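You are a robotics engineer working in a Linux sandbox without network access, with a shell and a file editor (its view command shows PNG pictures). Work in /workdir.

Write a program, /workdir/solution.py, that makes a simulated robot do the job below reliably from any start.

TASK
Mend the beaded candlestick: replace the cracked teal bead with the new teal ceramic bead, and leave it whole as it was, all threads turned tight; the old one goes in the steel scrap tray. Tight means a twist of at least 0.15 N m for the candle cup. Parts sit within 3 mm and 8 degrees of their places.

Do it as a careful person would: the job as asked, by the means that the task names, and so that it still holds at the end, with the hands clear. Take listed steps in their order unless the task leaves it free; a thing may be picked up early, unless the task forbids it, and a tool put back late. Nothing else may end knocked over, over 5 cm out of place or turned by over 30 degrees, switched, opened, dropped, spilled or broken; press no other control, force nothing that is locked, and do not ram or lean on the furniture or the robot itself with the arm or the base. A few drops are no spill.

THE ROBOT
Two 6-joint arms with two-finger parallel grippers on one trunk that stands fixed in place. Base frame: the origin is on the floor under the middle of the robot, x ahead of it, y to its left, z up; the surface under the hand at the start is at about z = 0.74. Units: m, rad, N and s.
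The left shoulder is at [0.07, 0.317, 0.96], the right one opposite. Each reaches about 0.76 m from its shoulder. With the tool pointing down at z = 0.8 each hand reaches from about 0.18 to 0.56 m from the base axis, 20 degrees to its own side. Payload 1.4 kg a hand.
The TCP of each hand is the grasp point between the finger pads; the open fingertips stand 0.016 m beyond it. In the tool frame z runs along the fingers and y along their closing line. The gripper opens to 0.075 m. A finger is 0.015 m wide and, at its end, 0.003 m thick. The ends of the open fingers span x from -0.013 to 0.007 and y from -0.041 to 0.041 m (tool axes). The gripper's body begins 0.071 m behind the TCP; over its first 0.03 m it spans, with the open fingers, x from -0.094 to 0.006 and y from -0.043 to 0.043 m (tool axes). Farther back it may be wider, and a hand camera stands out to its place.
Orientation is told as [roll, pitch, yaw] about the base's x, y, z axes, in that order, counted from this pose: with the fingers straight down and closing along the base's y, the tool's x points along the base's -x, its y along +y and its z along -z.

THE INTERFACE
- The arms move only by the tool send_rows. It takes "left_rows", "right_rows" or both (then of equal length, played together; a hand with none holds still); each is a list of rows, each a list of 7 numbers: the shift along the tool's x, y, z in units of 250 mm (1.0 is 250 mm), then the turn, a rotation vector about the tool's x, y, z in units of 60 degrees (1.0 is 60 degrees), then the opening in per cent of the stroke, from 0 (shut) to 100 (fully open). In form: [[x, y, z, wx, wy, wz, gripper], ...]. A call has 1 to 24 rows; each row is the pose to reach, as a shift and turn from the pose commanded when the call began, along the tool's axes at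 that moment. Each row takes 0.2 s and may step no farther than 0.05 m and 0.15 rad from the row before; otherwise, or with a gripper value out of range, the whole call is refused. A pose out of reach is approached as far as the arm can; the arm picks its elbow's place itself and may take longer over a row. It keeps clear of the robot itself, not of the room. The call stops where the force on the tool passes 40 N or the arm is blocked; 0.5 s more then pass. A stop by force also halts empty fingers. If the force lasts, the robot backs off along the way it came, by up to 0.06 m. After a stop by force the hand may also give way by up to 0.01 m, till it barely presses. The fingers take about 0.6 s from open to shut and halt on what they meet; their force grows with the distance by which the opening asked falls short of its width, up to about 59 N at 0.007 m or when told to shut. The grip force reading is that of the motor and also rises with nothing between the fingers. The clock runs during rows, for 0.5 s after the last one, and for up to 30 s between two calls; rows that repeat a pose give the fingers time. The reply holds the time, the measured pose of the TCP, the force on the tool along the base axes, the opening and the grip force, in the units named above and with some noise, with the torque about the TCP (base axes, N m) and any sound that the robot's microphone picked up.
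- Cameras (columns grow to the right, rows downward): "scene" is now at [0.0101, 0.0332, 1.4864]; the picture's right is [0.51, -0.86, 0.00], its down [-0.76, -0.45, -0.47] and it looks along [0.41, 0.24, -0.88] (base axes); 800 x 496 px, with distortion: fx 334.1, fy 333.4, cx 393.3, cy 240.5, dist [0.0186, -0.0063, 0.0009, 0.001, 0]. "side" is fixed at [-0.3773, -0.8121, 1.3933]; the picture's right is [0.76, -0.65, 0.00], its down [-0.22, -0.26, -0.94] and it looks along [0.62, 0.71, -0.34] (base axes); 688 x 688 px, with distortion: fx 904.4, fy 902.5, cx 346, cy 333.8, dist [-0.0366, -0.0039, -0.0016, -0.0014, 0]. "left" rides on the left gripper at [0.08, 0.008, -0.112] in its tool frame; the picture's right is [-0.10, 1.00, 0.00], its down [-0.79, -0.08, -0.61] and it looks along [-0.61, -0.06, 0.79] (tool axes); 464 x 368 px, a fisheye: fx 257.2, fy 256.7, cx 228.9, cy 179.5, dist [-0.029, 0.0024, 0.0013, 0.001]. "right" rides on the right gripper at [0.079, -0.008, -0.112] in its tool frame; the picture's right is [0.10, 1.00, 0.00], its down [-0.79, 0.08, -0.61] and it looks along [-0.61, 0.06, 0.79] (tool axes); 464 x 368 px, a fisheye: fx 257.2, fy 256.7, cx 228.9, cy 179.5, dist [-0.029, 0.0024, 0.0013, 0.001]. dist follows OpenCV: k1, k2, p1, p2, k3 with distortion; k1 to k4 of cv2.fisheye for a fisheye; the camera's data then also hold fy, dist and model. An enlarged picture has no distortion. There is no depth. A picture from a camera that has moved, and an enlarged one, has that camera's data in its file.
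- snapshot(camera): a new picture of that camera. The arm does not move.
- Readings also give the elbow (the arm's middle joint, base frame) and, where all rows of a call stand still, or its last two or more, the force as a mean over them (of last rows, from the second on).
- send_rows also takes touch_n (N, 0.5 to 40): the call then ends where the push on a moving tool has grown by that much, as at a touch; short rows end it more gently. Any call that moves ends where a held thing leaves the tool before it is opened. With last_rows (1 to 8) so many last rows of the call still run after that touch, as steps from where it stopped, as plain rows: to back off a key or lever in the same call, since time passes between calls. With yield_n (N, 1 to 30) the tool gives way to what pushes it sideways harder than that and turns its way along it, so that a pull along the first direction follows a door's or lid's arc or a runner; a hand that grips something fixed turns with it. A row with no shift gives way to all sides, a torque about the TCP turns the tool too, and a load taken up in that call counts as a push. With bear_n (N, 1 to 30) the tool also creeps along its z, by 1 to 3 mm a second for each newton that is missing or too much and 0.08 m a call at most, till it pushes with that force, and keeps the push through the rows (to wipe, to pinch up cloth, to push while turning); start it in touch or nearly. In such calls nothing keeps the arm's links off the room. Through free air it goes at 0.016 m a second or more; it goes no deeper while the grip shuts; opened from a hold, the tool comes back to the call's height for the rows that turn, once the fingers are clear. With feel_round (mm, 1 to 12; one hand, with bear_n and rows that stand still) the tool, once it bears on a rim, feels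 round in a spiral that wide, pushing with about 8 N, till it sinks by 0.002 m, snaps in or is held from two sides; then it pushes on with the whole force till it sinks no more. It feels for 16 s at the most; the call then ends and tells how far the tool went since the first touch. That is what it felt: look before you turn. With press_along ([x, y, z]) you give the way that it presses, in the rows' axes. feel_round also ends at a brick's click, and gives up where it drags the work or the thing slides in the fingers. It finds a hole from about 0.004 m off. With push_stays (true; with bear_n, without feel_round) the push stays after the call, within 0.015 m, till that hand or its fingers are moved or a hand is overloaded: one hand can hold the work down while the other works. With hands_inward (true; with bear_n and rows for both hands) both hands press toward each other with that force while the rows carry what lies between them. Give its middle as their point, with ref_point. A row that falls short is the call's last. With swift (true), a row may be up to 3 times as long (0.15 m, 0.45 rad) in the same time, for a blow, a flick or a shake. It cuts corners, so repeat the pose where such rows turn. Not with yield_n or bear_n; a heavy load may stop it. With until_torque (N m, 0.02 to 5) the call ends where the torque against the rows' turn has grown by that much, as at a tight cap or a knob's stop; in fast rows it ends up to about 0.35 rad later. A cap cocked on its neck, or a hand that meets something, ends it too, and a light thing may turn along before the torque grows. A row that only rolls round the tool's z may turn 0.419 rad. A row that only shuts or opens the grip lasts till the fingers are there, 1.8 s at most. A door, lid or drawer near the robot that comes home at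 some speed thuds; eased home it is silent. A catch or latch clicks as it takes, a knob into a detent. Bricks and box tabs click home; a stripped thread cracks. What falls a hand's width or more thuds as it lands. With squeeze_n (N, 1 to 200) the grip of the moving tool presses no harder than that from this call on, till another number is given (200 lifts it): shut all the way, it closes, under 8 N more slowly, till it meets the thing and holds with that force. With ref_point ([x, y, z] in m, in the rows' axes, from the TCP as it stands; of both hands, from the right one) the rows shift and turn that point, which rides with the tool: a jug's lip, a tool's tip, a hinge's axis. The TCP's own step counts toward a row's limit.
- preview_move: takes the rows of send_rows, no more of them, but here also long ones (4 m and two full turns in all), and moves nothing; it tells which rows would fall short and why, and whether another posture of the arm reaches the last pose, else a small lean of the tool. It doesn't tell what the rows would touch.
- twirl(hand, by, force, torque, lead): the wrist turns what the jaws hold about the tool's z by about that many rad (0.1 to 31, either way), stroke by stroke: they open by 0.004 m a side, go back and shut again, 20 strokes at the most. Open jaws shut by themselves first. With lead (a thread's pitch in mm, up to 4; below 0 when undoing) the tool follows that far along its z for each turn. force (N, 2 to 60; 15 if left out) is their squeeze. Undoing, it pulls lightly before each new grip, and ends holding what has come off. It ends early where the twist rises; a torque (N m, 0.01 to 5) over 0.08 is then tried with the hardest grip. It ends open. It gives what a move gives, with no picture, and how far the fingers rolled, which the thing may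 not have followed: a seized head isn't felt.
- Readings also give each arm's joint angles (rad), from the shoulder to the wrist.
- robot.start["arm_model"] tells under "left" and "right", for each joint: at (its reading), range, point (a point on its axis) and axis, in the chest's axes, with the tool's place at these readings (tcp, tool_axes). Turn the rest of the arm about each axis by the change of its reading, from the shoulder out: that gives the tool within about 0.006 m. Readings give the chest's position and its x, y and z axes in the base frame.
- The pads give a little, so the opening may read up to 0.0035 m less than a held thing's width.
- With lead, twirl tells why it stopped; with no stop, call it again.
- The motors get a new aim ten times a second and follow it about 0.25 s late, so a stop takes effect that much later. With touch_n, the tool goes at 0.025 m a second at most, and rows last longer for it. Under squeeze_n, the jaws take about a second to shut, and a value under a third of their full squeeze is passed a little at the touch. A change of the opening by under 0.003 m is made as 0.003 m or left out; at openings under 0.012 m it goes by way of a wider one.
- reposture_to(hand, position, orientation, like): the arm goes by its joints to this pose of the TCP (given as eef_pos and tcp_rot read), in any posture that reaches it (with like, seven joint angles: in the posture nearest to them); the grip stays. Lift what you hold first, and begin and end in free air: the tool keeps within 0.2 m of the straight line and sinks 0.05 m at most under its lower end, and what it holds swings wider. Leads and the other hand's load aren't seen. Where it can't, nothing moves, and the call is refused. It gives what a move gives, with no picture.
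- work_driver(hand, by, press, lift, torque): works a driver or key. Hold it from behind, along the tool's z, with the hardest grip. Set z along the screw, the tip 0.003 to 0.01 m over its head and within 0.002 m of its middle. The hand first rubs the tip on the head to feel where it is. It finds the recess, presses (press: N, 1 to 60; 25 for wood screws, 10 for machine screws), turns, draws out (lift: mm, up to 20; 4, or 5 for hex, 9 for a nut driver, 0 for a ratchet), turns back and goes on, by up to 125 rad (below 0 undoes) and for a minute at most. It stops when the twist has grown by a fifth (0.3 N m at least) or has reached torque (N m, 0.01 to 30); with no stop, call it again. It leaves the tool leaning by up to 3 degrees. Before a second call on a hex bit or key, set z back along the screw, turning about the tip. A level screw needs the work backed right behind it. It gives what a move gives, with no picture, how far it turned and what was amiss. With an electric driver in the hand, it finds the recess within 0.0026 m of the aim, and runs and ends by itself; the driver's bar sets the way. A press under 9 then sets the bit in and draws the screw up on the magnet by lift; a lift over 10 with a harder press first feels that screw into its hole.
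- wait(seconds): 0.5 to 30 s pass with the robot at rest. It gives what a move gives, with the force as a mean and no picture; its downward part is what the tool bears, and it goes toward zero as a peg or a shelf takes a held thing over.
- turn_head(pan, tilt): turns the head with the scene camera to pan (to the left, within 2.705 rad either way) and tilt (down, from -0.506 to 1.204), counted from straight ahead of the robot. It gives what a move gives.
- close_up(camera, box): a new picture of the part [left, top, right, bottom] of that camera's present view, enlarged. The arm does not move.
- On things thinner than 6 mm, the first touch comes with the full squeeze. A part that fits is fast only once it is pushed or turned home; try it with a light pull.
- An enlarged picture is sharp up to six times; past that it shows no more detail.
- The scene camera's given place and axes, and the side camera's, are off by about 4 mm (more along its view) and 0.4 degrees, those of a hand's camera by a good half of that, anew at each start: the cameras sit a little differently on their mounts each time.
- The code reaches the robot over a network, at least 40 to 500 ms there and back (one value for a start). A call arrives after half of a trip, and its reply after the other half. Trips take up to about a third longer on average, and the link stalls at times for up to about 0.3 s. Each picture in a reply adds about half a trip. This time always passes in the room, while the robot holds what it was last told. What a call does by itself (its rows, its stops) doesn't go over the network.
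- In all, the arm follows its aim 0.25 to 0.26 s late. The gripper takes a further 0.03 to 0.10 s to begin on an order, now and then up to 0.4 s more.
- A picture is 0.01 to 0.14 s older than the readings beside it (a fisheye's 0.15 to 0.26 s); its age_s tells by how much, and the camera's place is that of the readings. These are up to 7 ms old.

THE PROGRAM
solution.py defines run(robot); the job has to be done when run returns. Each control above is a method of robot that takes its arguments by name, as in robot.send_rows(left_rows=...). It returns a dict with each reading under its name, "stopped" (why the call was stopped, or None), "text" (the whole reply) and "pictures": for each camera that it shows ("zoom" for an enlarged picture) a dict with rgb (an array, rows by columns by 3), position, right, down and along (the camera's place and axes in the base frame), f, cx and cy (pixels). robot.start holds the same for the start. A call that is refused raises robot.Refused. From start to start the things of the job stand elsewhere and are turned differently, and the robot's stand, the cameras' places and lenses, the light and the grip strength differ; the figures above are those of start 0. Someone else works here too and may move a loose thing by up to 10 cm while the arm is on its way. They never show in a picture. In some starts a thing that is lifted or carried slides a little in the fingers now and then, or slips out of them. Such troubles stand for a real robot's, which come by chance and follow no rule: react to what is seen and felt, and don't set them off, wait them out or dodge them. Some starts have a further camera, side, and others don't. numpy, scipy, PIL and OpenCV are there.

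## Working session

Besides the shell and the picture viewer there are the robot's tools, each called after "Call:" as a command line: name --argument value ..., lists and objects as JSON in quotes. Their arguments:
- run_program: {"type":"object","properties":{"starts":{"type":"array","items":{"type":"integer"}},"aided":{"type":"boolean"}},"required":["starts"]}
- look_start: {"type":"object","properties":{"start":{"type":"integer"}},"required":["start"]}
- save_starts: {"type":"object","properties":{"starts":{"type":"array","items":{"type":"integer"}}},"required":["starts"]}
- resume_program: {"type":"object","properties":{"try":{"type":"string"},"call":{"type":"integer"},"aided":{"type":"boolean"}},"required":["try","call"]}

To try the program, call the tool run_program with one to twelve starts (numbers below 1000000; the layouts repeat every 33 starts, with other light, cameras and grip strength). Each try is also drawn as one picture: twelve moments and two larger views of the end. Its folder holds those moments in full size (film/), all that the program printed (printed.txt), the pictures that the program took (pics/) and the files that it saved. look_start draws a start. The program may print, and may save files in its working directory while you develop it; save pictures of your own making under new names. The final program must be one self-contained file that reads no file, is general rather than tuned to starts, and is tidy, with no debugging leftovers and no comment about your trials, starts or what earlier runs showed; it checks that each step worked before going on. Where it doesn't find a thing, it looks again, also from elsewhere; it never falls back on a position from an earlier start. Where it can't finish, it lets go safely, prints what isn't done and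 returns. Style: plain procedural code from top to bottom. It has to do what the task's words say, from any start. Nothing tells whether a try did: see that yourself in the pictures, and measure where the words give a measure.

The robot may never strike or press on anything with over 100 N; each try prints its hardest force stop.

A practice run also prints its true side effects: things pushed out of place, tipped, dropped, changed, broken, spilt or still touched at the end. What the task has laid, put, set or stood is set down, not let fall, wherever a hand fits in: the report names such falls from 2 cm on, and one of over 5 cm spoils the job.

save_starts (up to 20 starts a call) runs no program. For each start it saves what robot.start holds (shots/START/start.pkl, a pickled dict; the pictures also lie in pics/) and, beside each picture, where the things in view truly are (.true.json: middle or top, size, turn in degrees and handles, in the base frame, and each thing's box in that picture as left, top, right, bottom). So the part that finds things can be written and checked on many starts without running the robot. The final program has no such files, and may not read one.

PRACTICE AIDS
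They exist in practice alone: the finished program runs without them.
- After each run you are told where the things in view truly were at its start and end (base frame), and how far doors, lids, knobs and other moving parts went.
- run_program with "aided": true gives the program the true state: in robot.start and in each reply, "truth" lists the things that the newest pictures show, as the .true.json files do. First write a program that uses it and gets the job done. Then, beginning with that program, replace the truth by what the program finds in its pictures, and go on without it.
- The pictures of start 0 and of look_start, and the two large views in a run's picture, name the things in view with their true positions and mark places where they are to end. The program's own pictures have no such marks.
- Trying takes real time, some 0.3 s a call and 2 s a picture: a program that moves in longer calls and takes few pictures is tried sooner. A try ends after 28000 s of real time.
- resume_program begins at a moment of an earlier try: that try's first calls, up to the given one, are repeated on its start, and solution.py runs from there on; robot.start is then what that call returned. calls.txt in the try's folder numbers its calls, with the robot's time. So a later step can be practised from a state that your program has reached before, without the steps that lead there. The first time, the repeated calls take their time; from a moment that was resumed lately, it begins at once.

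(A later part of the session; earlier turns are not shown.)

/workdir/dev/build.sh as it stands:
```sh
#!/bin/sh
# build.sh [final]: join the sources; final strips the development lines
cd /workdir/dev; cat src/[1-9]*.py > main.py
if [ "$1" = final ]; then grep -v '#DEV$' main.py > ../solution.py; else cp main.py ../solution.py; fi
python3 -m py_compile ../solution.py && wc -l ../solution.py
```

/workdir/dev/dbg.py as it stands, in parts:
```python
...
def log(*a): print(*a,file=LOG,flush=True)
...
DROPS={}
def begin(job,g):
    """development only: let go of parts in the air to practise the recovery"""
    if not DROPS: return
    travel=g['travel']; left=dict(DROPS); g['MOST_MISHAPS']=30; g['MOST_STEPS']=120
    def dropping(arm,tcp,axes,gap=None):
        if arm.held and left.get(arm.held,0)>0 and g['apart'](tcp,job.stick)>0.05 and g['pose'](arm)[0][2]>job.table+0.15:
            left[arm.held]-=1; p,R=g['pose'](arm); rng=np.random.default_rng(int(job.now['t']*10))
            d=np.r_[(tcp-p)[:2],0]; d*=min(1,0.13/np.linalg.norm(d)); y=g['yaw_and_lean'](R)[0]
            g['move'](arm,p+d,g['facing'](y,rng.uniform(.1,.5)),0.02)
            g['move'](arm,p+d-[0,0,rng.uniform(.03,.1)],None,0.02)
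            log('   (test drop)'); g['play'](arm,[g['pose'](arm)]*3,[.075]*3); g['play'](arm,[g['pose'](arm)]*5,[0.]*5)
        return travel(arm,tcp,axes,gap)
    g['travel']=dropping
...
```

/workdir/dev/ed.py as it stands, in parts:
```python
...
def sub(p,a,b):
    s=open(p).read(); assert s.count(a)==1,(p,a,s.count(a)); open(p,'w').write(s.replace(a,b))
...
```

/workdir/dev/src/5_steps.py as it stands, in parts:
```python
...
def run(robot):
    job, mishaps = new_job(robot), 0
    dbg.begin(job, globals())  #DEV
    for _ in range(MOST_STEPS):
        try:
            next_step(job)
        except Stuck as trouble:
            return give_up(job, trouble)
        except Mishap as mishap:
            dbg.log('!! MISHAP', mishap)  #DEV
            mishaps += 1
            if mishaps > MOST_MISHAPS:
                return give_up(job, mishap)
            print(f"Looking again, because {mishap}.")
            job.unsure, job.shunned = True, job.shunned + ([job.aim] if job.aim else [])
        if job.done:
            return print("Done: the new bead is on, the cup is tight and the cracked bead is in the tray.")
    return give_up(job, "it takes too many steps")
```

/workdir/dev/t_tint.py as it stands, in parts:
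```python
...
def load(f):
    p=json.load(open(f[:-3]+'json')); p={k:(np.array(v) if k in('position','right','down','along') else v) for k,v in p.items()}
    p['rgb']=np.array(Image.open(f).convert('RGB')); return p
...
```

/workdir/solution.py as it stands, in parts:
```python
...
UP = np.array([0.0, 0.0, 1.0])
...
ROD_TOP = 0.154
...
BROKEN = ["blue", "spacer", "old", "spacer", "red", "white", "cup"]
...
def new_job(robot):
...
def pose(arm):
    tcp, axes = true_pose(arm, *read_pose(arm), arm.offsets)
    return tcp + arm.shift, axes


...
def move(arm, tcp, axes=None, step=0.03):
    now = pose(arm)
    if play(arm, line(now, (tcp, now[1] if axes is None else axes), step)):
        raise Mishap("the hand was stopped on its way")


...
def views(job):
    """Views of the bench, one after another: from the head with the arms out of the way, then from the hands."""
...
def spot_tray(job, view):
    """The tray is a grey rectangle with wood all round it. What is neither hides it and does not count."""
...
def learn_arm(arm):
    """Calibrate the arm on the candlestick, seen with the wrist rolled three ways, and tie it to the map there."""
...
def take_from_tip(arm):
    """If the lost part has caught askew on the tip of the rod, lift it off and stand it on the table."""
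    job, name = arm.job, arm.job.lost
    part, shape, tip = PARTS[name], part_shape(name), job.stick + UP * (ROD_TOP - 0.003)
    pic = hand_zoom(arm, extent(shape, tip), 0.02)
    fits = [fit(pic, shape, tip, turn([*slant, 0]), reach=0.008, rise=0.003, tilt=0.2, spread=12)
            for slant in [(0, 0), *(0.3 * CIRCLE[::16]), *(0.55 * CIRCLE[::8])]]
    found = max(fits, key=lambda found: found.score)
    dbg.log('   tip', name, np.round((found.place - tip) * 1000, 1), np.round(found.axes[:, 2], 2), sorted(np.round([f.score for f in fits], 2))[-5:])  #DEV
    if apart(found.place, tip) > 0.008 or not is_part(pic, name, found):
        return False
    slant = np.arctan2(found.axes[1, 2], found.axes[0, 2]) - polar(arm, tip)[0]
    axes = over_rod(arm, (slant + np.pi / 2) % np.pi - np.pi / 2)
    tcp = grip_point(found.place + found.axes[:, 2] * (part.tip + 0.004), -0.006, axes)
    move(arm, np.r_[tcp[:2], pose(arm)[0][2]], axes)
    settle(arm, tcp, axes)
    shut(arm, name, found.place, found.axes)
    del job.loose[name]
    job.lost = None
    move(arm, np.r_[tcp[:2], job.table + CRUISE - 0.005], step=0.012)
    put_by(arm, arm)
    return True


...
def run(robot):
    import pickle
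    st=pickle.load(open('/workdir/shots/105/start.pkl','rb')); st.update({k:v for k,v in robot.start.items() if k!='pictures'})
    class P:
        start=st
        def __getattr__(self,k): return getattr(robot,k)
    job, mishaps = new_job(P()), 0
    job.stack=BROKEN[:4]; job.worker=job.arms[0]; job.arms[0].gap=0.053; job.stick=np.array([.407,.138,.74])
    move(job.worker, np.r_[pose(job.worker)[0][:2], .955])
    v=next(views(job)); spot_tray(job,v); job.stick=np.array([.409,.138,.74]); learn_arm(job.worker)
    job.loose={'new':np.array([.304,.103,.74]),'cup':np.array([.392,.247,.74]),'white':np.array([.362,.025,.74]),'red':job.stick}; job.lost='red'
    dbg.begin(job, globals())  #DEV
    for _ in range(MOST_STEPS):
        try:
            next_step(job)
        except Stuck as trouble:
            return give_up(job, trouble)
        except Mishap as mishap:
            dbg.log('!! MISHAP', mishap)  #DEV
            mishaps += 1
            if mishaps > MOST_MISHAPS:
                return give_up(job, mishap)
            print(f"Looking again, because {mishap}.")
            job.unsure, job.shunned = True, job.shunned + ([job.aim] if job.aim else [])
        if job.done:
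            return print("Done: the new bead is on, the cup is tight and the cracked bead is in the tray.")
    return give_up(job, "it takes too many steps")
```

```bash
cd /workdir; python3 - <<'E'
import sys; sys.path.insert(0,'dev')
from ed import *
sub(S,'job.stick + UP * (ROD_TOP - 0.003)','job.stick + UP * (ROD_TOP - 0.006)')
sub(S,'reach=0.008, rise=0.003, tilt=0.2, spread=12','reach=0.008, rise=0.004, tilt=0.2, spread=12')
E
sh dev/build.sh
python3 - <<'E'
s=open('/workdir/solution.py').read()
s=s.replace('''    job, mishaps = new_job(robot), 0
''','''    import pickle
    st=pickle.load(open('/workdir/shots/105/start.pkl','rb'))
    class P:
        start=st
        def __getattr__(self,k): return getattr(robot,k)
    job, mishaps = new_job(P()), 0
    job.now.update(robot.start)
    job.stack=BROKEN[:4]; job.worker=job.arms[0]; job.arms[0].gap=0.053; job.stick=np.array([.407,.138,.74])
    move(job.worker, np.r_[pose(job.worker)[0][:2], .955])
    v=next(views(job)); spot_tray(job,v); job.stick=np.array([.409,.138,.74]); learn_arm(job.worker)
    job.loose={'new':np.array([.304,.103,.74]),'cup':np.array([.392,.247,.74]),'white':np.array([.362,.025,.74]),'red':job.stick}; job.lost='red'
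''')
open('/workdir/solution.py','w').write(s)
E
cat dev/ed.py; sed -n 128,142p runs/036_start105/calls.txt | cut -c1-200
```

```text
1659 ../solution.py
H,V,A,B,S=['/workdir/dev/src/%s.py'%n for n in('1_head','2_vision','3_arms','4_bench','5_steps')]
def sub(p,a,b):
    s=open(p).read(); assert s.count(a)==1,(p,a,s.count(a)); open(p,'w').write(s.replace(a,b))
def between(p,a,b,new):
    s=open(p).read(); assert s.count(a)==1,(a,s.count(a)); i=s.index(a); j=s.index(b,i); open(p,'w').write(s[:i]+new+s[j:])
128 229.7 s send_rows
129 230.2 s close_up
130 231.5 s send_rows
131 232.0 s close_up
132 232.9 s send_rows
133 234.3 s send_rows
134 237.0 s send_rows
135 238.8 s send_rows
136 239.5 s send_rows
137 241.7 s send_rows
138 242.2 s close_up
139 247.2 s send_rows
140 248.2 s turn_head
141 248.7 s snapshot
142 249.4 s close_up
```

Call:
resume_program --try "runs/036_start105" --call 135

```text
start 105: the program ran to its end; ended at 631 s after 235 calls; force stops 0; side effects: none; picture: runs/039_start105/film.png
truly, at the start (base frame, m): candlestick foot middle [0.411, 0.102, 0.817], turned -101.0 degrees; blue ceramic bead middle [0.411, 0.102, 0.774], turned -101.0 degrees; brass spacer middle [0.411, 0.102, 0.793], turned -101.0 degrees; teal ceramic bead middle [0.304, 0.103, 0.755], turned 142.0 degrees; brass spacer middle [0.411, 0.102, 0.836], turned -101.0 degrees; red melon bead middle [0.411, 0.102, 0.853], turned -101.0 degrees; white ceramic bead middle [0.411, 0.102, 0.874], turned -101.0 degrees; candle cup middle [0.411, 0.102, 0.902], turned -101.0 degrees; cracked teal bead middle [0.411, 0.102, 0.814], turned -101.0 degrees; w scrap tray top [0.44, -0.15, 0.744], turned -90.0 degrees; steel scrap tray middle [0.44, -0.15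, 0.75], turned -90.0 degrees; leaflet middle [0.69, 0.171, 0.873], turned -86.0 degrees
truly, at the end (base frame, m): candlestick foot middle [0.407, 0.138, 0.817], turned -99.0 degrees; blue ceramic bead middle [0.407, 0.138, 0.774], turned -99.0 degrees; brass spacer middle [0.407, 0.138, 0.793], turned -100.0 degrees; teal ceramic bead middle [0.406, 0.139, 0.814], turned -137.0 degrees; brass spacer middle [0.407, 0.139, 0.836], turned -101.0 degrees; red melon bead middle [0.406, 0.139, 0.853], turned -63.0 degrees; white ceramic bead middle [0.407, 0.138, 0.874], turned -102.0 degrees; candle cup middle [0.407, 0.138, 0.902], turned -68.0 degrees; cracked teal bead middle [0.437, -0.141, 0.759], turned -125.0 degrees; w scrap tray top [0.44, -0.15, 0.744], turned -90.0 degrees
Done: the new bead is on, the cup is tight and the cracked bead is in the tray.
```

```bash
cd /workdir; grep -av '^    #' runs/039_start105/log.txt | cut -c1-220 | head -70
```

```text
survey real 5 cpu 1
spot tray [ 438.7 -148.4  740. ] 90.0 1.00
tips [-1.5 -1.   0.3] 0.90
calib [0. 0. 0. 0. 0. 0.] [ 1.5  1.  -0.3] [-0.01  0.01 -0.01] [409. 138. 740.] rms 0.14
whole [405.3 134.4 739.2] [0.54 1.09] 0.72
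calib [ 0.   -0.02 -0.02  0.02  1.2  -0.01] [ 1.5  1.  -0.3] [-0.03  0.01 -0.01] [408.9 141.7 739.4] rms 0.18
whole [407.5 140.8 739.6] [-0.05  0.24] 0.65
calib [-0.   -0.01 -0.02  0.19  1.24  1.46] [ 1.7  0.9 -0.1] [-0.02 -0.13 -0.01] [407.6 141.1 739.5] rms 0.26
whole [408.1 139.7 740.3] [-0.04  0.05] 0.65
calib [ 0.   -0.12  0.05  0.25  1.25  2.06] [ 1.8  1.  -0.1] [-0.   -0.11 -0.01] [407.1 140.7 740.2] rms 0.37
   stick [409.5 138.1 740.1] 0.67
   top red [ -7.8   -1.58 103.77] expected 102.0
   is red score 0.18 colour 0.00
   tip red [-1.1  0.8  1.9] [ 0.55 -0.24  0.8 ] [np.float64(0.77), np.float64(0.78), np.float64(0.78), np.float64(0.78), np.float64(0.78)]
   is red score 0.78 colour 0.93
== set red left [315. 200. 740.] [-1.17  0.6 ]
   held red [ 5.8  0.  14.6] was [ 4.6 -0.1 15. ] tilt [ 1.7 -3.5]
   is red score 0.69 colour 0.81
survey real 43 cpu 4
spot stick [409.5 138.7 740. ] 0.60 0.73 1
spot tray [ 438.7 -148.4  740.2] 90.0 1.00
   rests new [-0. -0.  1.] s0.80 h0.50 | [ 0.92  0.05 -0.39] s0.64 h0.00 | [ 0.81  0.45 -0.38] s0.64 h0.00 | [ 0.96  0.02 -0.27] s0.59 h0.00 || up s0.80 h0.50
   is new score 0.80 colour 0.98
spot new [304. 103. 740.] 1 [305.4 104.  739.7]
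   rests cup [ 0. -0.  1.] s0.68 h0.00 | [ 0.01 -0.01 -1.  ] s0.44 h0.00 | [ 0. -0. -1.] s0.43 h0.00 | [ 0.17  0.11 -0.98] s0.42 h0.00 || up s0.68 h0.00
   is cup score 0.68 colour 1.00
spot cup [392. 247. 740.] 1 [395.5 247.8 740.1]
   rests white [ 0. -0.  1.] s0.77 h0.50 | [-0.52  0.84  0.13] s0.51 h0.00 | [-0.86  0.5   0.08] s0.50 h0.00 | [-0.52  0.85  0.1 ] s0.50 h0.00 || up s0.77 h0.50
   is white score 0.77 colour 1.00
spot white [362.  25. 740.] 1 [363.2  25.7 740. ]
   rests red [-0. -0.  1.] s0.73 h0.50 | [ 0.48  0.85 -0.22] s0.53 h0.00 | [ 0.82  0.53 -0.21] s0.50 h0.00 | [ 0.01  1.   -0.08] s0.49 h0.00 || up s0.73 h0.50
   is red score 0.73 colour 0.96
spot red [315. 200. 740.] 1 [316.3 203.6 740. ]
== take off spacer
   stick [408.7 138.3 739.8] 0.70
   top spacer [ 0.38 -0.19 89.54] expected 90.0
   is spacer score 0.76 colour 0.82
   stick [408.1 136.3 739.9] 0.66
   top spacer [ 0.21  0.04 90.04] expected 90.0
   is spacer score 0.60 colour 0.91
== set spacer left [495. 215. 740.] [-0.19  0.  ]
   held spacer [ 1.4 -0.1 15.3] was [ 0.  -0.5 17.1] tilt [1.2 1.4]
   is spacer score 0.53 colour 0.89
== take off old
   stick [408.6 137.8 740.2] 0.68
   top old [-0.13  0.12 59.07] expected 59.0
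   is old score 0.74 colour 0.91
   stick [408.9 137.7 739.8] 0.65
   top old [ 0.06  0.03 58.76] expected 59.0
   is old score 0.70 colour 0.97
spot tray [ 446.8 -158.6  740.2] 90.0 0.94
== set old left [ 435. -139.  742.] [-0.86  0.45]
   held old [-0.3 -0.1 32.9] was [-0.3 -0.8 32.9] tilt [-15.8  17.8]
   is old score 0.63 colour 0.98
== pick new left [305. 104. 740.] [-1.87  0.  ] [0. 0. 1.]
   rests new [0. 0. 1.] s0.73 h0.50 | [ 1.   -0.02 -0.02] s0.29 h0.03 | [-0.89  0.45 -0.02] s0.28 h0.00 | [-0.89  0.46 -0.01] s0.28 h0.00 || up s0.73 h0.50
   is new score 0.73 colour 1.00
   at [305.8 100.4 740.5] [0. 0. 1.]
   at [304.5  99.3 740.6] [-0.    0.01  1.  ]
   is new score 0.60 colour 0.98
== put on new
   held new [-1.6  0.  21.9] was [-1.4  0.1 22.2] tilt [-0.7 -0.1]
   is new score 0.76 colour 1.00
   stick [408.6 138.2 739.7] 0.65
   over [ 0.1  0.2 16.5]
   held new [-1.8  0.1 21.9] was [-1.6  0.  21.9] tilt [-1.4  0.1]
   is new score 0.77 colour 1.00
   stick [408.4 137.4 739.9] 0.66
   over [ 1.  -0.3 -8.3]
   stick [407.9 136.7 740.3] 0.68
```

View /workdir/runs/039_start105/film.png

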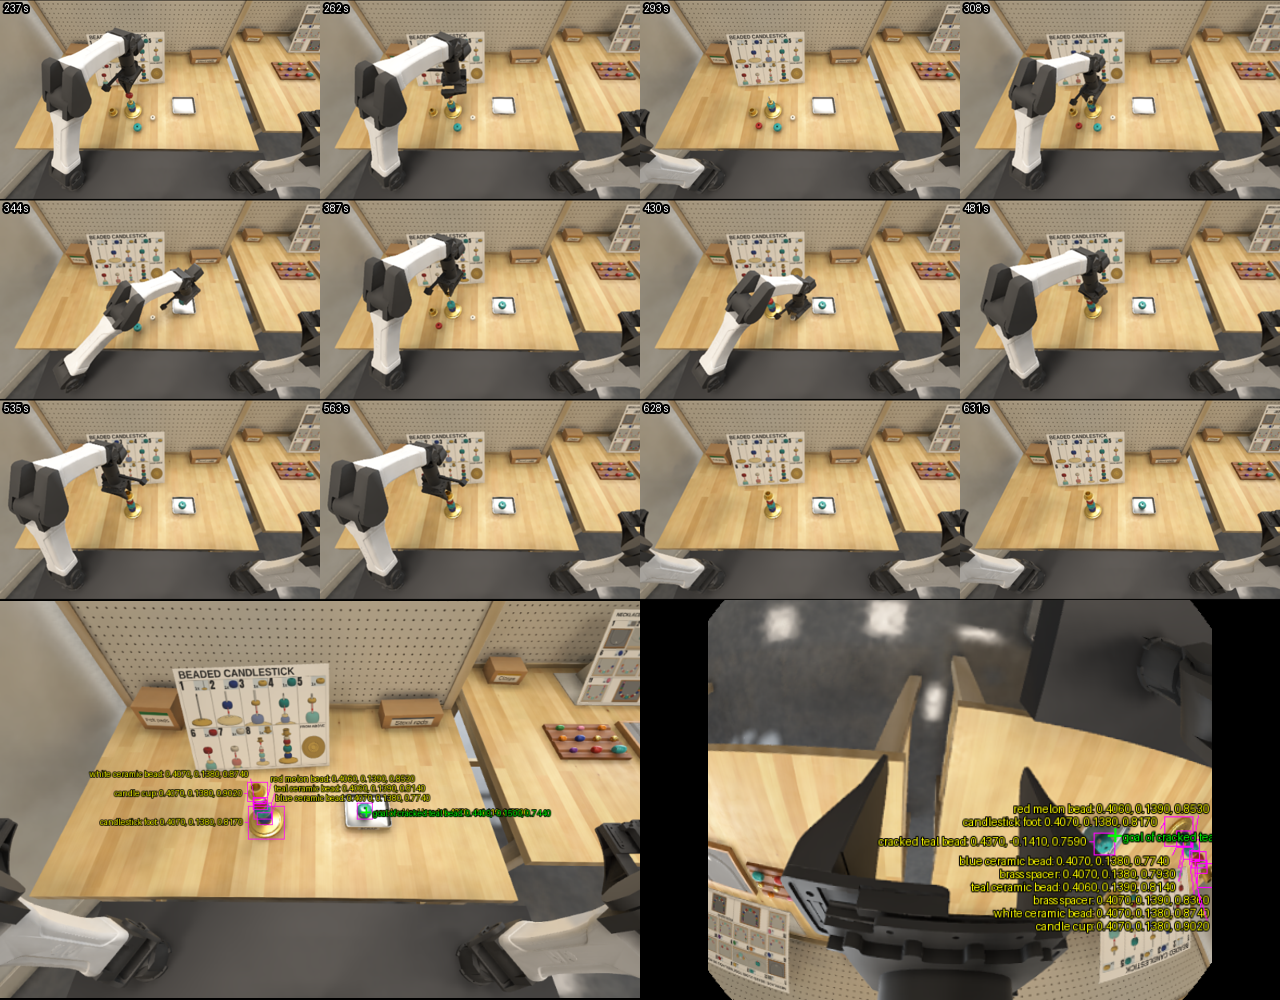

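```bash
cd /workdir; python3 - <<'E'
s=open('dev/dbg.py').read()
s=s.replace('''    if not DROPS: return
''','''    perching(job,g)
    if not DROPS: return
''')
s+='''
PERCH={'new':1,'spacer':1,'red':1,'white':1,'cup':1}
def perching(job,g):
    """development only: leave parts askew on the rod's tip to practise the recovery"""
    if not PERCH: return
    onto=g['onto_rod']; left=dict(PERCH); g['MOST_MISHAPS']=30; g['MOST_STEPS']=120
    def perch(arm,axes,depth):
        name=arm.held
        if left.get(name,0)>0:
            left[name]-=1; rng=np.random.default_rng(int(job.now['t']*10))
            miss=onto(arm,axes,0.005); p,R=g['pose'](arm); tip=p+R@arm.grasp[0]-miss
            p=p-miss+[0,0,-0.0035]; g['move'](arm,p,R,0.002)
            a=rng.uniform(-1,1); T=g['turn'](R@np.array([np.sin(a),-np.cos(a),0])*0.4)
            g['play'](arm,[(tip+g['turn'](g['turn_of'](T)*k/8)@(p-tip),g['turn'](g['turn_of'](T)*k/8)@R) for k in range(1,9)])
            log('   (test perch)',name); job.lost,job.loose[name]=name,np.r_[tip[:2],job.table]
            g['release'](arm,arm.width+0.018); raise g['Mishap']('test perch')
        return onto(arm,axes,depth)
    g['onto_rod']=perch
'''
open('dev/dbg.py','w').write(s)
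E
sh dev/build.sh
```

```text
1659 ../solution.py
```

Call:
run_program --starts '[0,2,5,9]' --aided true

```text
start 0: the program ran to its end; ended at 1086 s after 558 calls; force stops 0; side effects: none; picture: runs/040_start0/film.png
truly, at the start (base frame, m): candlestick foot middle [0.467, 0.384, 0.817], turned -48.0 degrees; blue ceramic bead middle [0.467, 0.384, 0.774], turned -48.0 degrees; brass spacer middle [0.467, 0.384, 0.793], turned -48.0 degrees; teal ceramic bead middle [0.429, 0.186, 0.755], turned 38.0 degrees; brass spacer middle [0.467, 0.384, 0.836], turned -48.0 degrees; red melon bead middle [0.467, 0.384, 0.853], turned -48.0 degrees; white ceramic bead middle [0.467, 0.384, 0.874], turned -48.0 degrees; candle cup middle [0.467, 0.384, 0.902], turned -48.0 degrees; cracked teal bead middle [0.467, 0.384, 0.814], turned -48.0 degrees; w scrap tray top [0.44, -0.05, 0.744], turned -90.0 degrees; steel scrap tray middle [0.44, -0.05, 0.75], turned -90.0 degrees; pack of steel rods middle [0.825, -0.23, 0.77], turned -87.0 degrees
truly, at the end (base frame, m): candlestick foot middle [0.468, 0.386, 0.817], turned -47.0 degrees; blue ceramic bead middle [0.468, 0.386, 0.774], turned -47.0 degrees; brass spacer middle [0.468, 0.386, 0.793], turned -47.0 degrees; teal ceramic bead middle [0.468, 0.386, 0.814], turned 114.0 degrees; brass spacer middle [0.468, 0.387, 0.836], turned -18.0 degrees; red melon bead middle [0.468, 0.386, 0.853], turned -51.0 degrees; white ceramic bead middle [0.468, 0.387, 0.874], turned -149.0 degrees; candle cup middle [0.468, 0.386, 0.902], turned 139.0 degrees; cracked teal bead middle [0.441, -0.05, 0.759], turned -29.0 degrees; w scrap tray top [0.441, -0.054, 0.744], turned -89.0 degrees
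Looking again, because test perch.
Looking again, because test perch.
Looking again, because test perch.
Looking again, because test perch.
Looking again, because test perch.
Done: the new bead is on, the cup is tight and the cracked bead is in the tray.

start 2: the program ran to its end; ended at 896 s after 520 calls; force stops 0; side effects: none; picture: runs/040_start2/film.png
truly, at the start (base frame, m): candlestick foot middle [0.41, 0.248, 0.817], turned -114.0 degrees; blue ceramic bead middle [0.41, 0.248, 0.774], turned -114.0 degrees; brass spacer middle [0.41, 0.248, 0.793], turned -114.0 degrees; teal ceramic bead middle [0.45, 0.106, 0.755], turned -110.0 degrees; brass spacer middle [0.41, 0.248, 0.836], turned -114.0 degrees; red melon bead middle [0.41, 0.248, 0.853], turned -114.0 degrees; white ceramic bead middle [0.41, 0.248, 0.874], turned -114.0 degrees; candle cup middle [0.41, 0.248, 0.902], turned -114.0 degrees; cracked teal bead middle [0.41, 0.248, 0.814], turned -114.0 degrees; w scrap tray top [0.54, -0.1, 0.744], turned -90.0 degrees; steel scrap tray middle [0.54, -0.1, 0.75], turned -90.0 degrees
truly, at the end (base frame, m): candlestick foot middle [0.412, 0.245, 0.817], turned -117.0 degrees; blue ceramic bead middle [0.412, 0.245, 0.774], turned -117.0 degrees; brass spacer middle [0.412, 0.245, 0.793], turned -117.0 degrees; teal ceramic bead middle [0.412, 0.245, 0.814], turned 95.0 degrees; brass spacer middle [0.412, 0.245, 0.836], turned 92.0 degrees; red melon bead middle [0.412, 0.245, 0.853], turned -50.0 degrees; white ceramic bead middle [0.412, 0.245, 0.874], turned -147.0 degrees; candle cup middle [0.412, 0.245, 0.902], turned 122.0 degrees; cracked teal bead middle [0.54, -0.098, 0.759], turned -145.0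 degrees; w scrap tray top [0.54, -0.1, 0.744], turned -90.0 degrees
Looking again, because test perch.
Looking again, because test perch.
Looking again, because test perch.
Looking again, because test perch.
Looking again, because test perch.
Done: the new bead is on, the cup is tight and the cracked bead is in the tray.

start 5: the program ran to its end; ended at 733 s after 415 calls; force stops 0; side effects: w stick white on the floor; picture: runs/040_start5/film.png
truly, at the start (base frame, m): candlestick foot middle [0.451, 0.18, 0.817], turned -99.0 degrees; blue ceramic bead middle [0.451, 0.18, 0.774], turned -99.0 degrees; brass spacer middle [0.451, 0.18, 0.793], turned -99.0 degrees; teal ceramic bead middle [0.494, 0.386, 0.755], turned 157.0 degrees; brass spacer middle [0.451, 0.18, 0.836], turned -99.0 degrees; red melon bead middle [0.451, 0.18, 0.853], turned -99.0 degrees; white ceramic bead middle [0.451, 0.18, 0.874], turned -99.0 degrees; candle cup middle [0.451, 0.18, 0.902], turned -99.0 degrees; cracked teal bead middle [0.451, 0.18, 0.814], turned -99.0 degrees; w scrap tray top [0.59, -0.05, 0.744], turned -90.0 degrees; steel scrap tray middle [0.59, -0.05, 0.75], turned -90.0 degrees
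truly, at the end (base frame, m): candlestick foot middle [0.425, 0.176, 0.817], turned -95.0 degrees; blue ceramic bead middle [0.425, 0.176, 0.774], turned -95.0 degrees; brass spacer middle [0.425, 0.176, 0.793], turned -95.0 degrees; teal ceramic bead middle [0.425, 0.177, 0.814], turned 64.0 degrees; brass spacer middle [0.425, 0.176, 0.836], turned 116.0 degrees; red melon bead middle [0.425, 0.177, 0.853], turned -84.0 degrees; white ceramic bead middle [0.145, 0.307, 0.014], turned 29.0 degrees; candle cup middle [0.42, 0.296, 0.759], turned -78.0 degrees; cracked teal bead middle [0.598, -0.046, 0.759], turned 140.0 degrees; w scrap tray top [0.59, -0.05, 0.744], turned -90.0 degrees
Looking again, because the new part does not sit straight in the fingers.
Looking again, because test perch.
Looking again, because test perch.
Looking again, because test perch.
Not done, because the white part is nowhere to be seen: the candlestick is not rebuilt with the new bead, the cup is not tight.

start 9: the program ran to its end; ended at 1085 s after 591 calls; force stops 0; side effects: none; picture: runs/040_start9/film.png
truly, at the start (base frame, m): candlestick foot middle [0.449, 0.007, 0.817], turned -13.0 degrees; blue ceramic bead middle [0.449, 0.007, 0.774], turned -13.0 degrees; brass spacer middle [0.449, 0.007, 0.793], turned -13.0 degrees; teal ceramic bead middle [0.411, 0.162, 0.755], turned -55.0 degrees; brass spacer middle [0.449, 0.007, 0.836], turned -13.0 degrees; red melon bead middle [0.449, 0.007, 0.853], turned -13.0 degrees; white ceramic bead middle [0.449, 0.007, 0.874], turned -13.0 degrees; candle cup middle [0.449, 0.007, 0.902], turned -13.0 degrees; cracked teal bead middle [0.449, 0.007, 0.814], turned -13.0 degrees; w scrap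 tray top [0.49, -0.2, 0.744], turned -90.0 degrees; steel scrap tray middle [0.49, -0.2, 0.75], turned -90.0 degrees
truly, at the end (base frame, m): candlestick foot middle [0.443, 0.006, 0.817], turned -83.0 degrees; blue ceramic bead middle [0.443, 0.006, 0.774], turned -83.0 degrees; brass spacer middle [0.443, 0.006, 0.793], turned -83.0 degrees; teal ceramic bead middle [0.443, 0.007, 0.814], turned 64.0 degrees; brass spacer middle [0.442, 0.007, 0.836], turned -53.0 degrees; red melon bead middle [0.442, 0.007, 0.853], turned 84.0 degrees; white ceramic bead middle [0.442, 0.007, 0.874], turned 95.0 degrees; candle cup middle [0.443, 0.006, 0.902], turned -40.0 degrees; cracked teal bead middle [0.494, -0.193, 0.759], turned -127.0 degrees; w scrap tray top [0.49, -0.2, 0.744], turned -90.0 degrees
Looking again, because test perch.
Looking again, because test perch.
Looking again, because test perch.
Looking again, because test perch.
Looking again, because test perch.
Looking again, because the hand fell short of its aim.
Done: the new bead is on, the cup is tight and the cracked bead is in the tray.
```

```bash
cd /workdir; for s in 0 2 5 9; do echo "--- $s"; grep -a -E 'test perch|   tip |MISHAP|STUCK|== |TRUE candlestick' runs/040_start$s/log.txt | cut -c1-170; done
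```

```text
--- 0
      TRUE candlestick foot [0.467 0.384 0.817] tilt 0 yaw -48.0
== shift stick [465. 389. 740.] [435. 365. 740.]
      TRUE candlestick foot [0.431 0.368 0.817] tilt 0 yaw -49.0
== take off cup
== set cup left [390. 470. 739.] [0.48 0.  ]
== take off white
== set white left [345. 290. 739.] [-0.44  0.  ]
== take off red
== set red left [315. 395. 739.] [0.76 0.  ]
== take off spacer
== set spacer left [495. 275. 739.] [0.74 0.  ]
== take off old
== set old left [436. -54. 741.] [0.44 0.15]
== pick new left [427. 191. 740.] [-0.29  0.  ] [0. 0. 1.]
== put on new
   (test perch) new
!! MISHAP test perch
   tip new [0.6 1.3 0.6] [-0.36  0.08  0.93] [np.float64(0.76), np.float64(0.76), np.float64(0.76), np.float64(0.76), np.float64(0.76)]
== set new left [420. 215. 739.] [-0.23 -0.3 ]
== pick new left [422. 218. 739.] [-0.22  0.  ] [0. 0. 1.]
== put on new
== pick spacer left [494. 282. 739.] [0.76 0.  ] [0. 0. 1.]
== put on spacer
   (test perch) spacer
!! MISHAP test perch
== pick red left [312. 400. 739.] [0.78 0.  ] [0. 0. 1.]
== put on red
   (test perch) red
!! MISHAP test perch
   tip red [-0.2 -0.1 -1.4] [-0.27  0.1   0.96] [np.float64(0.51), np.float64(0.52), np.float64(0.53), np.float64(0.53), np.float64(0.53)]
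== set red left [465. 260. 739.] [ 0.7 -0.3]
== pick red left [466. 268. 739.] [0.72 0.  ] [0. 0. 1.]
== put on red
== pick white left [341. 298. 739.] [-0.41  0.  ] [0. 0. 1.]
== put on white
   (test perch) white
!! MISHAP test perch
   tip white [0.4 0.4 3. ] [-0.44 -0.22  0.87] [np.float64(0.69), np.float64(0.71), np.float64(0.72), np.float64(0.72), np.float64(0.72)]
== set white left [465. 260. 739.] [-1.3  -0.45]
== pick white left [464. 266. 739.] [0.72 0.  ] [0. 0. 1.]
== put on white
== pick cup left [388. 476. 739.] [0.49 0.  ] [0. 0. 1.]
== put on cup
   (test perch) cup
!! MISHAP test perch
   tip cup [-1.  10.6  2. ] [-0.45 -0.06  0.89] [np.float64(0.15), np.float64(0.17), np.float64(0.23), np.float64(0.24), np.float64(0.27)]
== pick cup left [337.  53. 739.] [-1.4  0.6] [-0.16  0.92 -0.34]
== set cup left [375. 185. 739.] [-1.55 -0.6 ]
== pick cup left [375. 185. 739.] [-1.53  0.15] [-0.02  0.68  0.73]
== set cup left [375. 185. 739.] [ 0.05 -0.45]
== pick cup left [375. 185. 739.] [-0.35  0.  ] [0. 0. 1.]
== put on cup
== shift stick [432. 367. 739.] [471. 383. 739.]
      TRUE candlestick foot [0.468 0.386 0.817] tilt 0 yaw -47.0
--- 2
      TRUE candlestick foot [0.41  0.248 0.817] tilt 0 yaw -114.0
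== take off cup
== set cup left [450. 350. 739.] [0.13 0.  ]
== take off white
== set white left [360. 140. 739.] [-0.49  0.  ]
== take off red
== set red left [360. 350. 739.] [0.16 0.  ]
== take off spacer
== set spacer left [405. 440. 739.] [0.39 0.  ]
== take off old
== set old left [526. -90. 741.] [-0.7  0.6]
== pick new left [446. 104. 740.] [0.33 0.  ] [0. 0. 1.]
== put on new
   (test perch) new
!! MISHAP test perch
   tip new [1.6 0.7 0.7] [-0.54 -0.06  0.84] [np.float64(0.74), np.float64(0.74), np.float64(0.74), np.float64(0.75), np.float64(0.76)]
== set new left [450. 140. 739.] [-1.94 -0.6 ]
== pick new left [449. 142. 739.] [0.41 0.  ] [0. 0. 1.]
== put on new
== pick spacer left [407. 439. 739.] [0.38 0.  ] [0. 0. 1.]
== put on spacer
   (test perch) spacer
!! MISHAP test perch
   tip spacer [ 1.1 -0.1  0.6] [-0.53 -0.05  0.85] [np.float64(0.6), np.float64(0.6), np.float64(0.61), np.float64(0.73), np.float64(0.74)]
== set spacer left [450. 140. 739.] [-1.94 -0.6 ]
== pick spacer left [451. 141. 739.] [0.41 0.  ] [0. 0. 1.]
== put on spacer
== pick red left [361. 348. 739.] [0.16 0.  ] [0. 0. 1.]
== put on red
   (test perch) red
!! MISHAP test perch
   tip red [2.6 2.  1.1] [-0.28  0.2   0.94] [np.float64(0.68), np.float64(0.69), np.float64(0.69), np.float64(0.69), np.float64(0.69)]
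== set red left [360. 350. 739.] [ 1.36 -0.3 ]
== pick red left [367. 348. 739.] [0.16 0.  ] [0. 0. 1.]
== put on red
== pick white left [358. 142. 739.] [-0.49  0.  ] [0. 0. 1.]
== put on white
   (test perch) white
!! MISHAP test perch
   tip white [-0.6  0.   3.9] [-0.47 -0.01  0.88] [np.float64(0.66), np.float64(0.74), np.float64(0.76), np.float64(0.76), np.float64(0.76)]
== set white left [375. 140. 739.] [-1.27 -0.45]
== pick white left [374. 142. 739.] [-0.47  0.  ] [0. 0. 1.]
== put on white
== pick cup left [450. 349. 739.] [0.12 0.  ] [0. 0. 1.]
== put on cup
   (test perch) cup
!! MISHAP test perch
--- 5
      TRUE candlestick foot [0.451 0.18  0.817] tilt 0 yaw -99.0
== shift stick [447. 182. 740.] [420. 185. 740.]
      TRUE candlestick foot [0.425 0.178 0.817] tilt 0 yaw -99.0
== take off cup
== set cup left [420. 305. 739.] [0.01 0.  ]
== take off white
== set white left [510. 260. 739.] [1.46 0.  ]
== take off red
== set red left [405. 440. 739.] [0.79 0.  ]
== take off spacer
== set spacer left [375.  50. 739.] [0.88 0.  ]
== take off old
== set old left [420. -40. 739.] [-2.31  0.  ]
== pick old right [420. -40. 739.] [0.63 0.  ] [0. 0. 1.]
== set old right [591. -47. 741.] [0.44 0.45]
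== pick new left [493. 391. 740.] [1.76 0.  ] [0. 0. 1.]
== put on new
!! MISHAP the new part does not sit straight in the fingers
== set new left [480. 380. 739.] [ 1.74 -0.15]
== pick new left [478. 375. 739.] [1.73 0.  ] [0. 0. 1.]
== put on new
== pick spacer left [376.  47. 739.] [-2.22  0.  ] [0. 0. 1.]
== put on spacer
   (test perch) spacer
!! MISHAP test perch
== pick red left [404. 437. 739.] [0.38 0.  ] [0. 0. 1.]
== put on red
   (test perch) red
!! MISHAP test perch
== pick white left [508. 257. 739.] [1.45 0.  ] [0. 0. 1.]
== put on white
   (test perch) white
!! MISHAP test perch
   tip white [-11.    0.4  -1. ] [-0.53  0.01  0.85] [np.float64(0.18), np.float64(0.2), np.float64(0.56), np.float64(0.57), np.float64(0.6)]
   tip white [-12.1  -0.8  -0.8] [-0.52 -0.06  0.85] [np.float64(0.18), np.float64(0.19), np.float64(0.2), np.float64(0.2), np.float64(0.62)]
!! STUCK the white part is nowhere to be seen
--- 9
      TRUE candlestick foot [0.449 0.007 0.817] tilt 0 yaw -13.0
== shift stick [451.   7. 740.] [345.  50. 740.]
      TRUE candlestick foot [0.344 0.036 0.817] tilt 0 yaw -14.0
== take off cup
== set cup left [315. 170. 739.] [0.33 0.  ]
== take off white
== set white left [315. -55. 739.] [-2.5  0. ]
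== take off red
== set red left [360. 260. 739.] [-0.13  0.  ]
== take off spacer
== set spacer left [450.  80. 739.] [1.04 0.  ]
== take off old
== set old left [405. -55. 739.] [-2.35  0.  ]
== pick old right [405. -55. 739.] [0.62 0.  ] [0. 0. 1.]
== set old right [ 495. -190.  741.] [0.25 0.  ]
== pick new left [413. 161. 740.] [-1.17  0.  ] [0. 0. 1.]
== put on new
   (test perch) new
!! MISHAP test perch
   tip new [1.1 0.7 0.9] [-0.44  0.34  0.83] [np.float64(0.64), np.float64(0.65), np.float64(0.67), np.float64(0.72), np.float64(0.73)]
== set new left [420. 170. 739.] [ 0.85 -0.6 ]
== pick new left [420. 155. 739.] [-1.58  0.  ] [0. 0. 1.]
== put on new
== pick spacer left [448.  68. 739.] [1.01 0.  ] [0. 0. 1.]
== put on spacer
   (test perch) spacer
!! MISHAP test perch
== pick red left [358. 244. 739.] [-0.19  0.  ] [0. 0. 1.]
== put on red
   (test perch) red
!! MISHAP test perch
   tip red [-1.3 -3.8  0.4] [-0.24  0.47  0.85] [np.float64(0.52), np.float64(0.52), np.float64(0.53), np.float64(0.53), np.float64(0.54)]
== set red left [435. 155. 739.] [ 1.18 -0.6 ]
== pick red left [426. 138. 739.] [-1.97  0.  ] [0. 0. 1.]
== put on red
== pick white left [313. -69. 739.] [-2.52  0.  ] [0. 0. 1.]
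== put on white
   (test perch) white
!! MISHAP test perch
   tip white [-0.9  4.5  2.5] [-0.3   0.03  0.95] [np.float64(0.61), np.float64(0.62), np.float64(0.64), np.float64(0.66), np.float64(0.67)]
== set white left [435. 155. 739.] [ 1.18 -0.3 ]
== pick white left [439. 139. 739.] [-1.95  0.  ] [0. 0. 1.]
== put on white
== pick cup left [314. 155. 739.] [0.28 0.  ] [0. 0. 1.]
== put on cup
   (test perch) cup
!! MISHAP test perch
      TRUE candlestick foot [0.338 0.033 0.817] tilt 0 yaw -17.0
!! MISHAP the hand fell short of its aim
      TRUE candlestick foot [0.309 0.06  0.817] tilt 0 yaw -82.0
== shift stick [311.  76. 738.] [451.  19. 739.]
      TRUE candlestick foot [0.443 0.006 0.817] tilt 0 yaw -83.0
```

```bash
cd /workdir; grep -an 'test perch) cup' runs/040_start9/log.txt; awk '/test perch\) cup/{f=1} f{print}' runs/040_start9/log.txt | grep -av 'rests\|   is ' | cut -c1-210 | head -90
```

```text
836:   (test perch) cup
   (test perch) cup
    #450 t816 l p[331.8  44.5 920.3] e[ 6.7 -4.2 -2.1] a1.3 y60 F[0 1 1] Tz-0.01 g47.6/0   
!! MISHAP test perch
    #451 t818 l p[331.7  44.1 946.5] e[-0.2 -0.5 -2.2] a0.0 y60 F[0 0 0] Tz-0.02 g47.6/0   
    #452 t823 l p[340.4  50.7 949.8] e[-0.6 -0.9  1.1] a0.5 y-70 F[-2  0  0] Tz0.05 g74.6/0   
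    #453 t824 l p[340.3  51.4 948. ] e[-0.6 -0.2  0.2] a0.3 y-70 F[ 4 -4  2] Tz-0.01 g74.6/0   
      TRUE candle cup [0.339 0.034 0.908] tilt 0 yaw 78.0
   stick [342.   49.5 739.3] 0.65
   top cup [ -0.28   0.25 149.  ] expected 149.0
    #455 t831 l p[ 153.2  531.2 1000.5] e[3.1 1.1 1.8] a0.3 y-0 F[1 1 1] Tz-0.01 g74.6/0   
survey real 839 cpu 47
spot stick [344.8  34.2 739.1] 0.65 0.46 4
spot tray [ 487.4 -197.1  738.7] 90.0 1.00
spot old [ 496. -193.  739.] 1 [ 496.5 -193.5  739. ]
    #460 t841 l p[344.6  34.  950. ] e[-0.2 -0.2  1.3] a0.2 y60 F[-1  1 -2] Tz-0.02 g74.6/0   
   stick [341.1  50.  737.8] 0.63
   top cup [  0.38  -0.22 149.39] expected 149.0
    #462 t844 l p[341.8  49.2 923.2] e[ 0.3 -0.5 -1. ] a0.3 y62 F[ 2 -2  1] Tz-0.01 g74.6/0   
   stick [342.   50.1 738.2] 0.62
   top cup [  0.28  -0.36 149.22] expected 149.4
    #464 t845 l p[341.6  48.9 920.9] e[-0.7 -0.9  0.5] a0.0 y61 F[ 4 -3  1] Tz0.00 g74.6/0   
    #465 t847 l p[342.   49.4 920.2] e[ 0.4  0.5 -0.6] a0.1 y61 F[-1  1  0] Tz-0.04 g28.1/55 {'squeeze_n': 50}  
screw 1 149.22
    #466 t852 l p[341.   49.3 920.1] e[-1.  -0.2  0.9] a0.2 y-145 F[ 5 -4  3] Tz0.06 g28.1/54 {'until_torque': 0.15}  
    #467 t853 l p[341.1  49.4 920. ] e[ 0.1  0.1 -0.1] a0.0 y-145 F[1 0 1] Tz0.02 g47.1/0   
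    #468 t854 l p[341.5  50.3 922.7] e[-0.4  0.2 -1.7] a0.1 y-145 F[-1  1 -1] Tz0.02 g47.1/0   
    #469 t858 l p[341.8  50.7 925. ] e[-0.2  0.5  0.6] a0.3 y62 F[ 2 -2  2] Tz-0.01 g47.1/0 {'swift': True}  
      TRUE candle cup [0.339 0.034 0.907] tilt 0 yaw -128.0
   stick [341.4  50.2 738.1] 0.64
   top cup [  0.41  -0.31 148.63] expected 149.2
    #471 t859 l p[342.4  49.5 920.6] e[ 0.6 -0.3  0.9] a0.2 y62 F[0 1 1] Tz-0.03 g47.1/0   
    #472 t861 l p[341.8  49.7 920.4] e[-0.6  0.2 -0.2] a0.1 y61 F[-2  2 -1] Tz0.03 g28.3/55 {'squeeze_n': 50}  
screw 2 148.63
    #473 t865 l p[342.2  49.5 920.2] e[ 0.4 -0.2  1. ] a0.0 y-144 F[ 4 -4  3] Tz0.06 g28.2/55 {'until_torque': 0.15}  
    #474 t866 l p[341.5  49.6 919.6] e[-0.7  0.1 -0.6] a0.1 y-145 F[ 0 -1  1] Tz0.02 g47.2/0   
    #475 t868 l p[341.4  50.  921.4] e[ 0.1 -0.2 -2.3] a0.1 y-145 F[-1  0 -1] Tz-0.01 g47.2/0   
    #476 t871 l p[341.8  49.8 925. ] e[ 0.5 -0.4  1.3] a0.1 y61 F[-1  0 -1] Tz-0.04 g47.2/0 {'swift': True}  
      TRUE candle cup [0.339 0.034 0.907] tilt 0 yaw 25.0
   stick [341.5  50.2 737.9] 0.63
   top cup [  0.35  -0.46 148.1 ] expected 148.6
    #478 t872 l p[341.4  49.5 920.2] e[-0.5 -0.2  1.2] a0.1 y62 F[1 0 0] Tz0.00 g47.2/0   
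    #479 t874 l p[341.5  49.6 919.8] e[ 0.1  0.1 -0.4] a0.1 y62 F[ 0 -1  0] Tz0.03 g28.3/55 {'squeeze_n': 50}  
screw 3 148.10
    #480 t880 l p[342.3  49.3 919.1] e[ 0.9 -0.3  0.3] a0.1 y-145 F[ 2 -3  6] Tz0.04 g28.3/55 {'until_torque': 0.15}  
    #481 t881 l p[341.9  49.6 918.3] e[-0.4  0.3 -0.8] a0.1 y-145 F[ 0 -2  2] Tz-0.02 g47.5/0   
    #482 t882 l p[341.3  50.2 921.8] e[-0.2  0.  -1.2] a0.0 y-145 F[ 0  0 -2] Tz-0.02 g47.5/0   
    #483 t886 l p[341.   49.8 924. ] e[-0.5 -0.3  1. ] a0.1 y61 F[ 3 -1  1] Tz0.01 g47.5/0 {'swift': True}  
      TRUE candle cup [0.339 0.034 0.906] tilt 0 yaw 178.0
   stick [341.8  49.8 738.3] 0.64
   top cup [  0.29  -0.19 147.51] expected 148.1
    #485 t887 l p[342.   50.4 920.1] e[-0.   0.8  1.2] a0.1 y62 F[0 0 0] Tz0.02 g47.5/0   
    #486 t889 l p[342.   50.1 919.7] e[-0.  -0.2 -0.3] a0.0 y62 F[ 0 -1  0] Tz0.00 g28.6/55 {'squeeze_n': 50}  
screw 4 147.51
    #487 t894 l p[342.   49.9 919.5] e[-0.  -0.3  0.8] a0.2 y-145 F[ 3 -5  5] Tz0.04 g28.5/55 {'until_torque': 0.15}  
    #488 t895 l p[341.9  50.  919.1] e[-0.1  0.1 -0.4] a0.1 y-145 F[ 1 -2  1] Tz0.00 g47.5/0   
    #489 t896 l p[341.9  50.  921.2] e[ 0.1  0.2 -1.7] a0.1 y-145 F[ 0  1 -1] Tz0.03 g47.5/0   
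    #490 t900 l p[342.6  50.1 923.5] e[0.8 0.3 0.7] a0.4 y61 F[-1  0  0] Tz-0.01 g47.5/0 {'swift': True}  
      TRUE candle cup [0.339 0.034 0.906] tilt 0 yaw -28.0
   stick [341.1  49.8 738. ] 0.65
   top cup [  0.35  -0.43 146.96] expected 147.5
    #492 t901 l p[341.1  50.2 917.8] e[-0.4  0.8 -0.1] a0.2 y61 F[-2  1  0] Tz-0.02 g47.5/0   
    #493 t903 l p[341.8  49.7 917.9] e[ 0.7 -0.5  0.1] a0.1 y61 F[-2  2  1] Tz-0.01 g28.6/56 {'squeeze_n': 50}  
screw 5 146.96
    #494 t907 l p[341.3  49.1 917.7] e[-0.4 -0.6  0.9] a0.2 y-145 F[ 2 -4  5] Tz0.03 g28.6/55 {'until_torque': 0.15}  
    #495 t909 l p[341.2  49.  917.3] e[-0.1 -0.1 -0.4] a0.1 y-145 F[0 2 0] Tz0.00 g47.6/0   
    #496 t910 l p[341.   50.4 921.1] e[-0.1  0.6 -0.8] a0.1 y-145 F[ 2 -3 -1] Tz0.00 g47.6/0   
    #497 t913 l p[341.2  49.1 921.1] e[ 0.1 -0.7 -0.8] a0.3 y61 F[ 2 -1  2] Tz-0.01 g47.6/0 {'swift': True}  
      TRUE candle cup [0.339 0.034 0.905] tilt 0 yaw 125.0
   stick [341.7  49.6 737.7] 0.64
   top cup [  0.37  -0.12 146.35] expected 147.0
    #499 t914 l p[341.7  49.4 918.7] e[-0.4 -0.1  1.6] a0.2 y62 F[0 1 1] Tz-0.01 g47.6/0   
    #500 t916 l p[341.9  50.  917.9] e[ 0.2  0.6 -0.8] a0.1 y62 F[ 0 -1  0] Tz-0.01 g28.6/55 {'squeeze_n': 50}  
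screw 6 146.35
    #501 t920 l p[342.   49.  917.7] e[ 0.1 -1.   0.9] a0.3 y-145 F[ 1 -1  4] Tz0.00 g28.6/55 {'until_torque': 0.15}  
    #502 t922 l p[342.1  49.3 917.3] e[ 0.1  0.3 -0.4] a0.1 y-145 F[1 1 0] Tz0.01 g47.6/0   
    #503 t923 l p[341.2  49.8 919.2] e[-0.4  0.2 -1.9] a0.0 y-145 F[ 0  0 -1] Tz0.01 g47.6/0   
    #504 t926 l p[342.8  49.  922.5] e[ 1.1 -0.5  1.5] a0.1 y61 F[-2  2 -1] Tz-0.02 g47.6/0 {'swift': True}  
      TRUE candle cup [0.339 0.034 0.904] tilt 0 yaw -81.0
   stick [341.3  50.  738. ] 0.65
   top cup [  0.32  -0.4  145.83] expected 146.3
    #506 t928 l p[340.3  49.9 916.6] e[-1.4  0.3 -0.2] a0.1 y61 F[0 0 1] Tz-0.03 g47.6/0   
    #507 t929 l p[341.3  49.2 916.8] e[ 1.  -0.7  0.2] a0.1 y61 F[-1  2  1] Tz-0.03 g28.3/55 {'squeeze_n': 50}  
screw 7 145.83
    #508 t934 l p[340.6  49.2 916.6] e[-0.6  0.1  0.9] a0.3 y-145 F[0 0 1] Tz0.04 g28.3/55 {'until_torque': 0.15}  
    #509 t935 l p[340.5  49.4 916.6] e[-0.1  0.1 -0.1] a0.3 y-145 F[-1  0  1] Tz0.01 g47.5/0   
    #510 t936 l p[340.9  50.6 918.8] e[-0.5  0.6 -2. ] a0.1 y-145 F[ 0  0 -1] Tz-0.01 g47.5/0   
    #511 t940 l p[342.3  49.3 922.5] e[ 0.9 -0.7  1.6] a0.1 y61 F[ 5 -3  2] Tz-0.02 g47.5/0 {'swift': True}  
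      TRUE candle cup [0.339 0.034 0.904] tilt 0 yaw 74.0
   stick [341.5  49.3 738.1] 0.63
   top cup [  0.32  -0.13 145.3 ] expected 145.8
```

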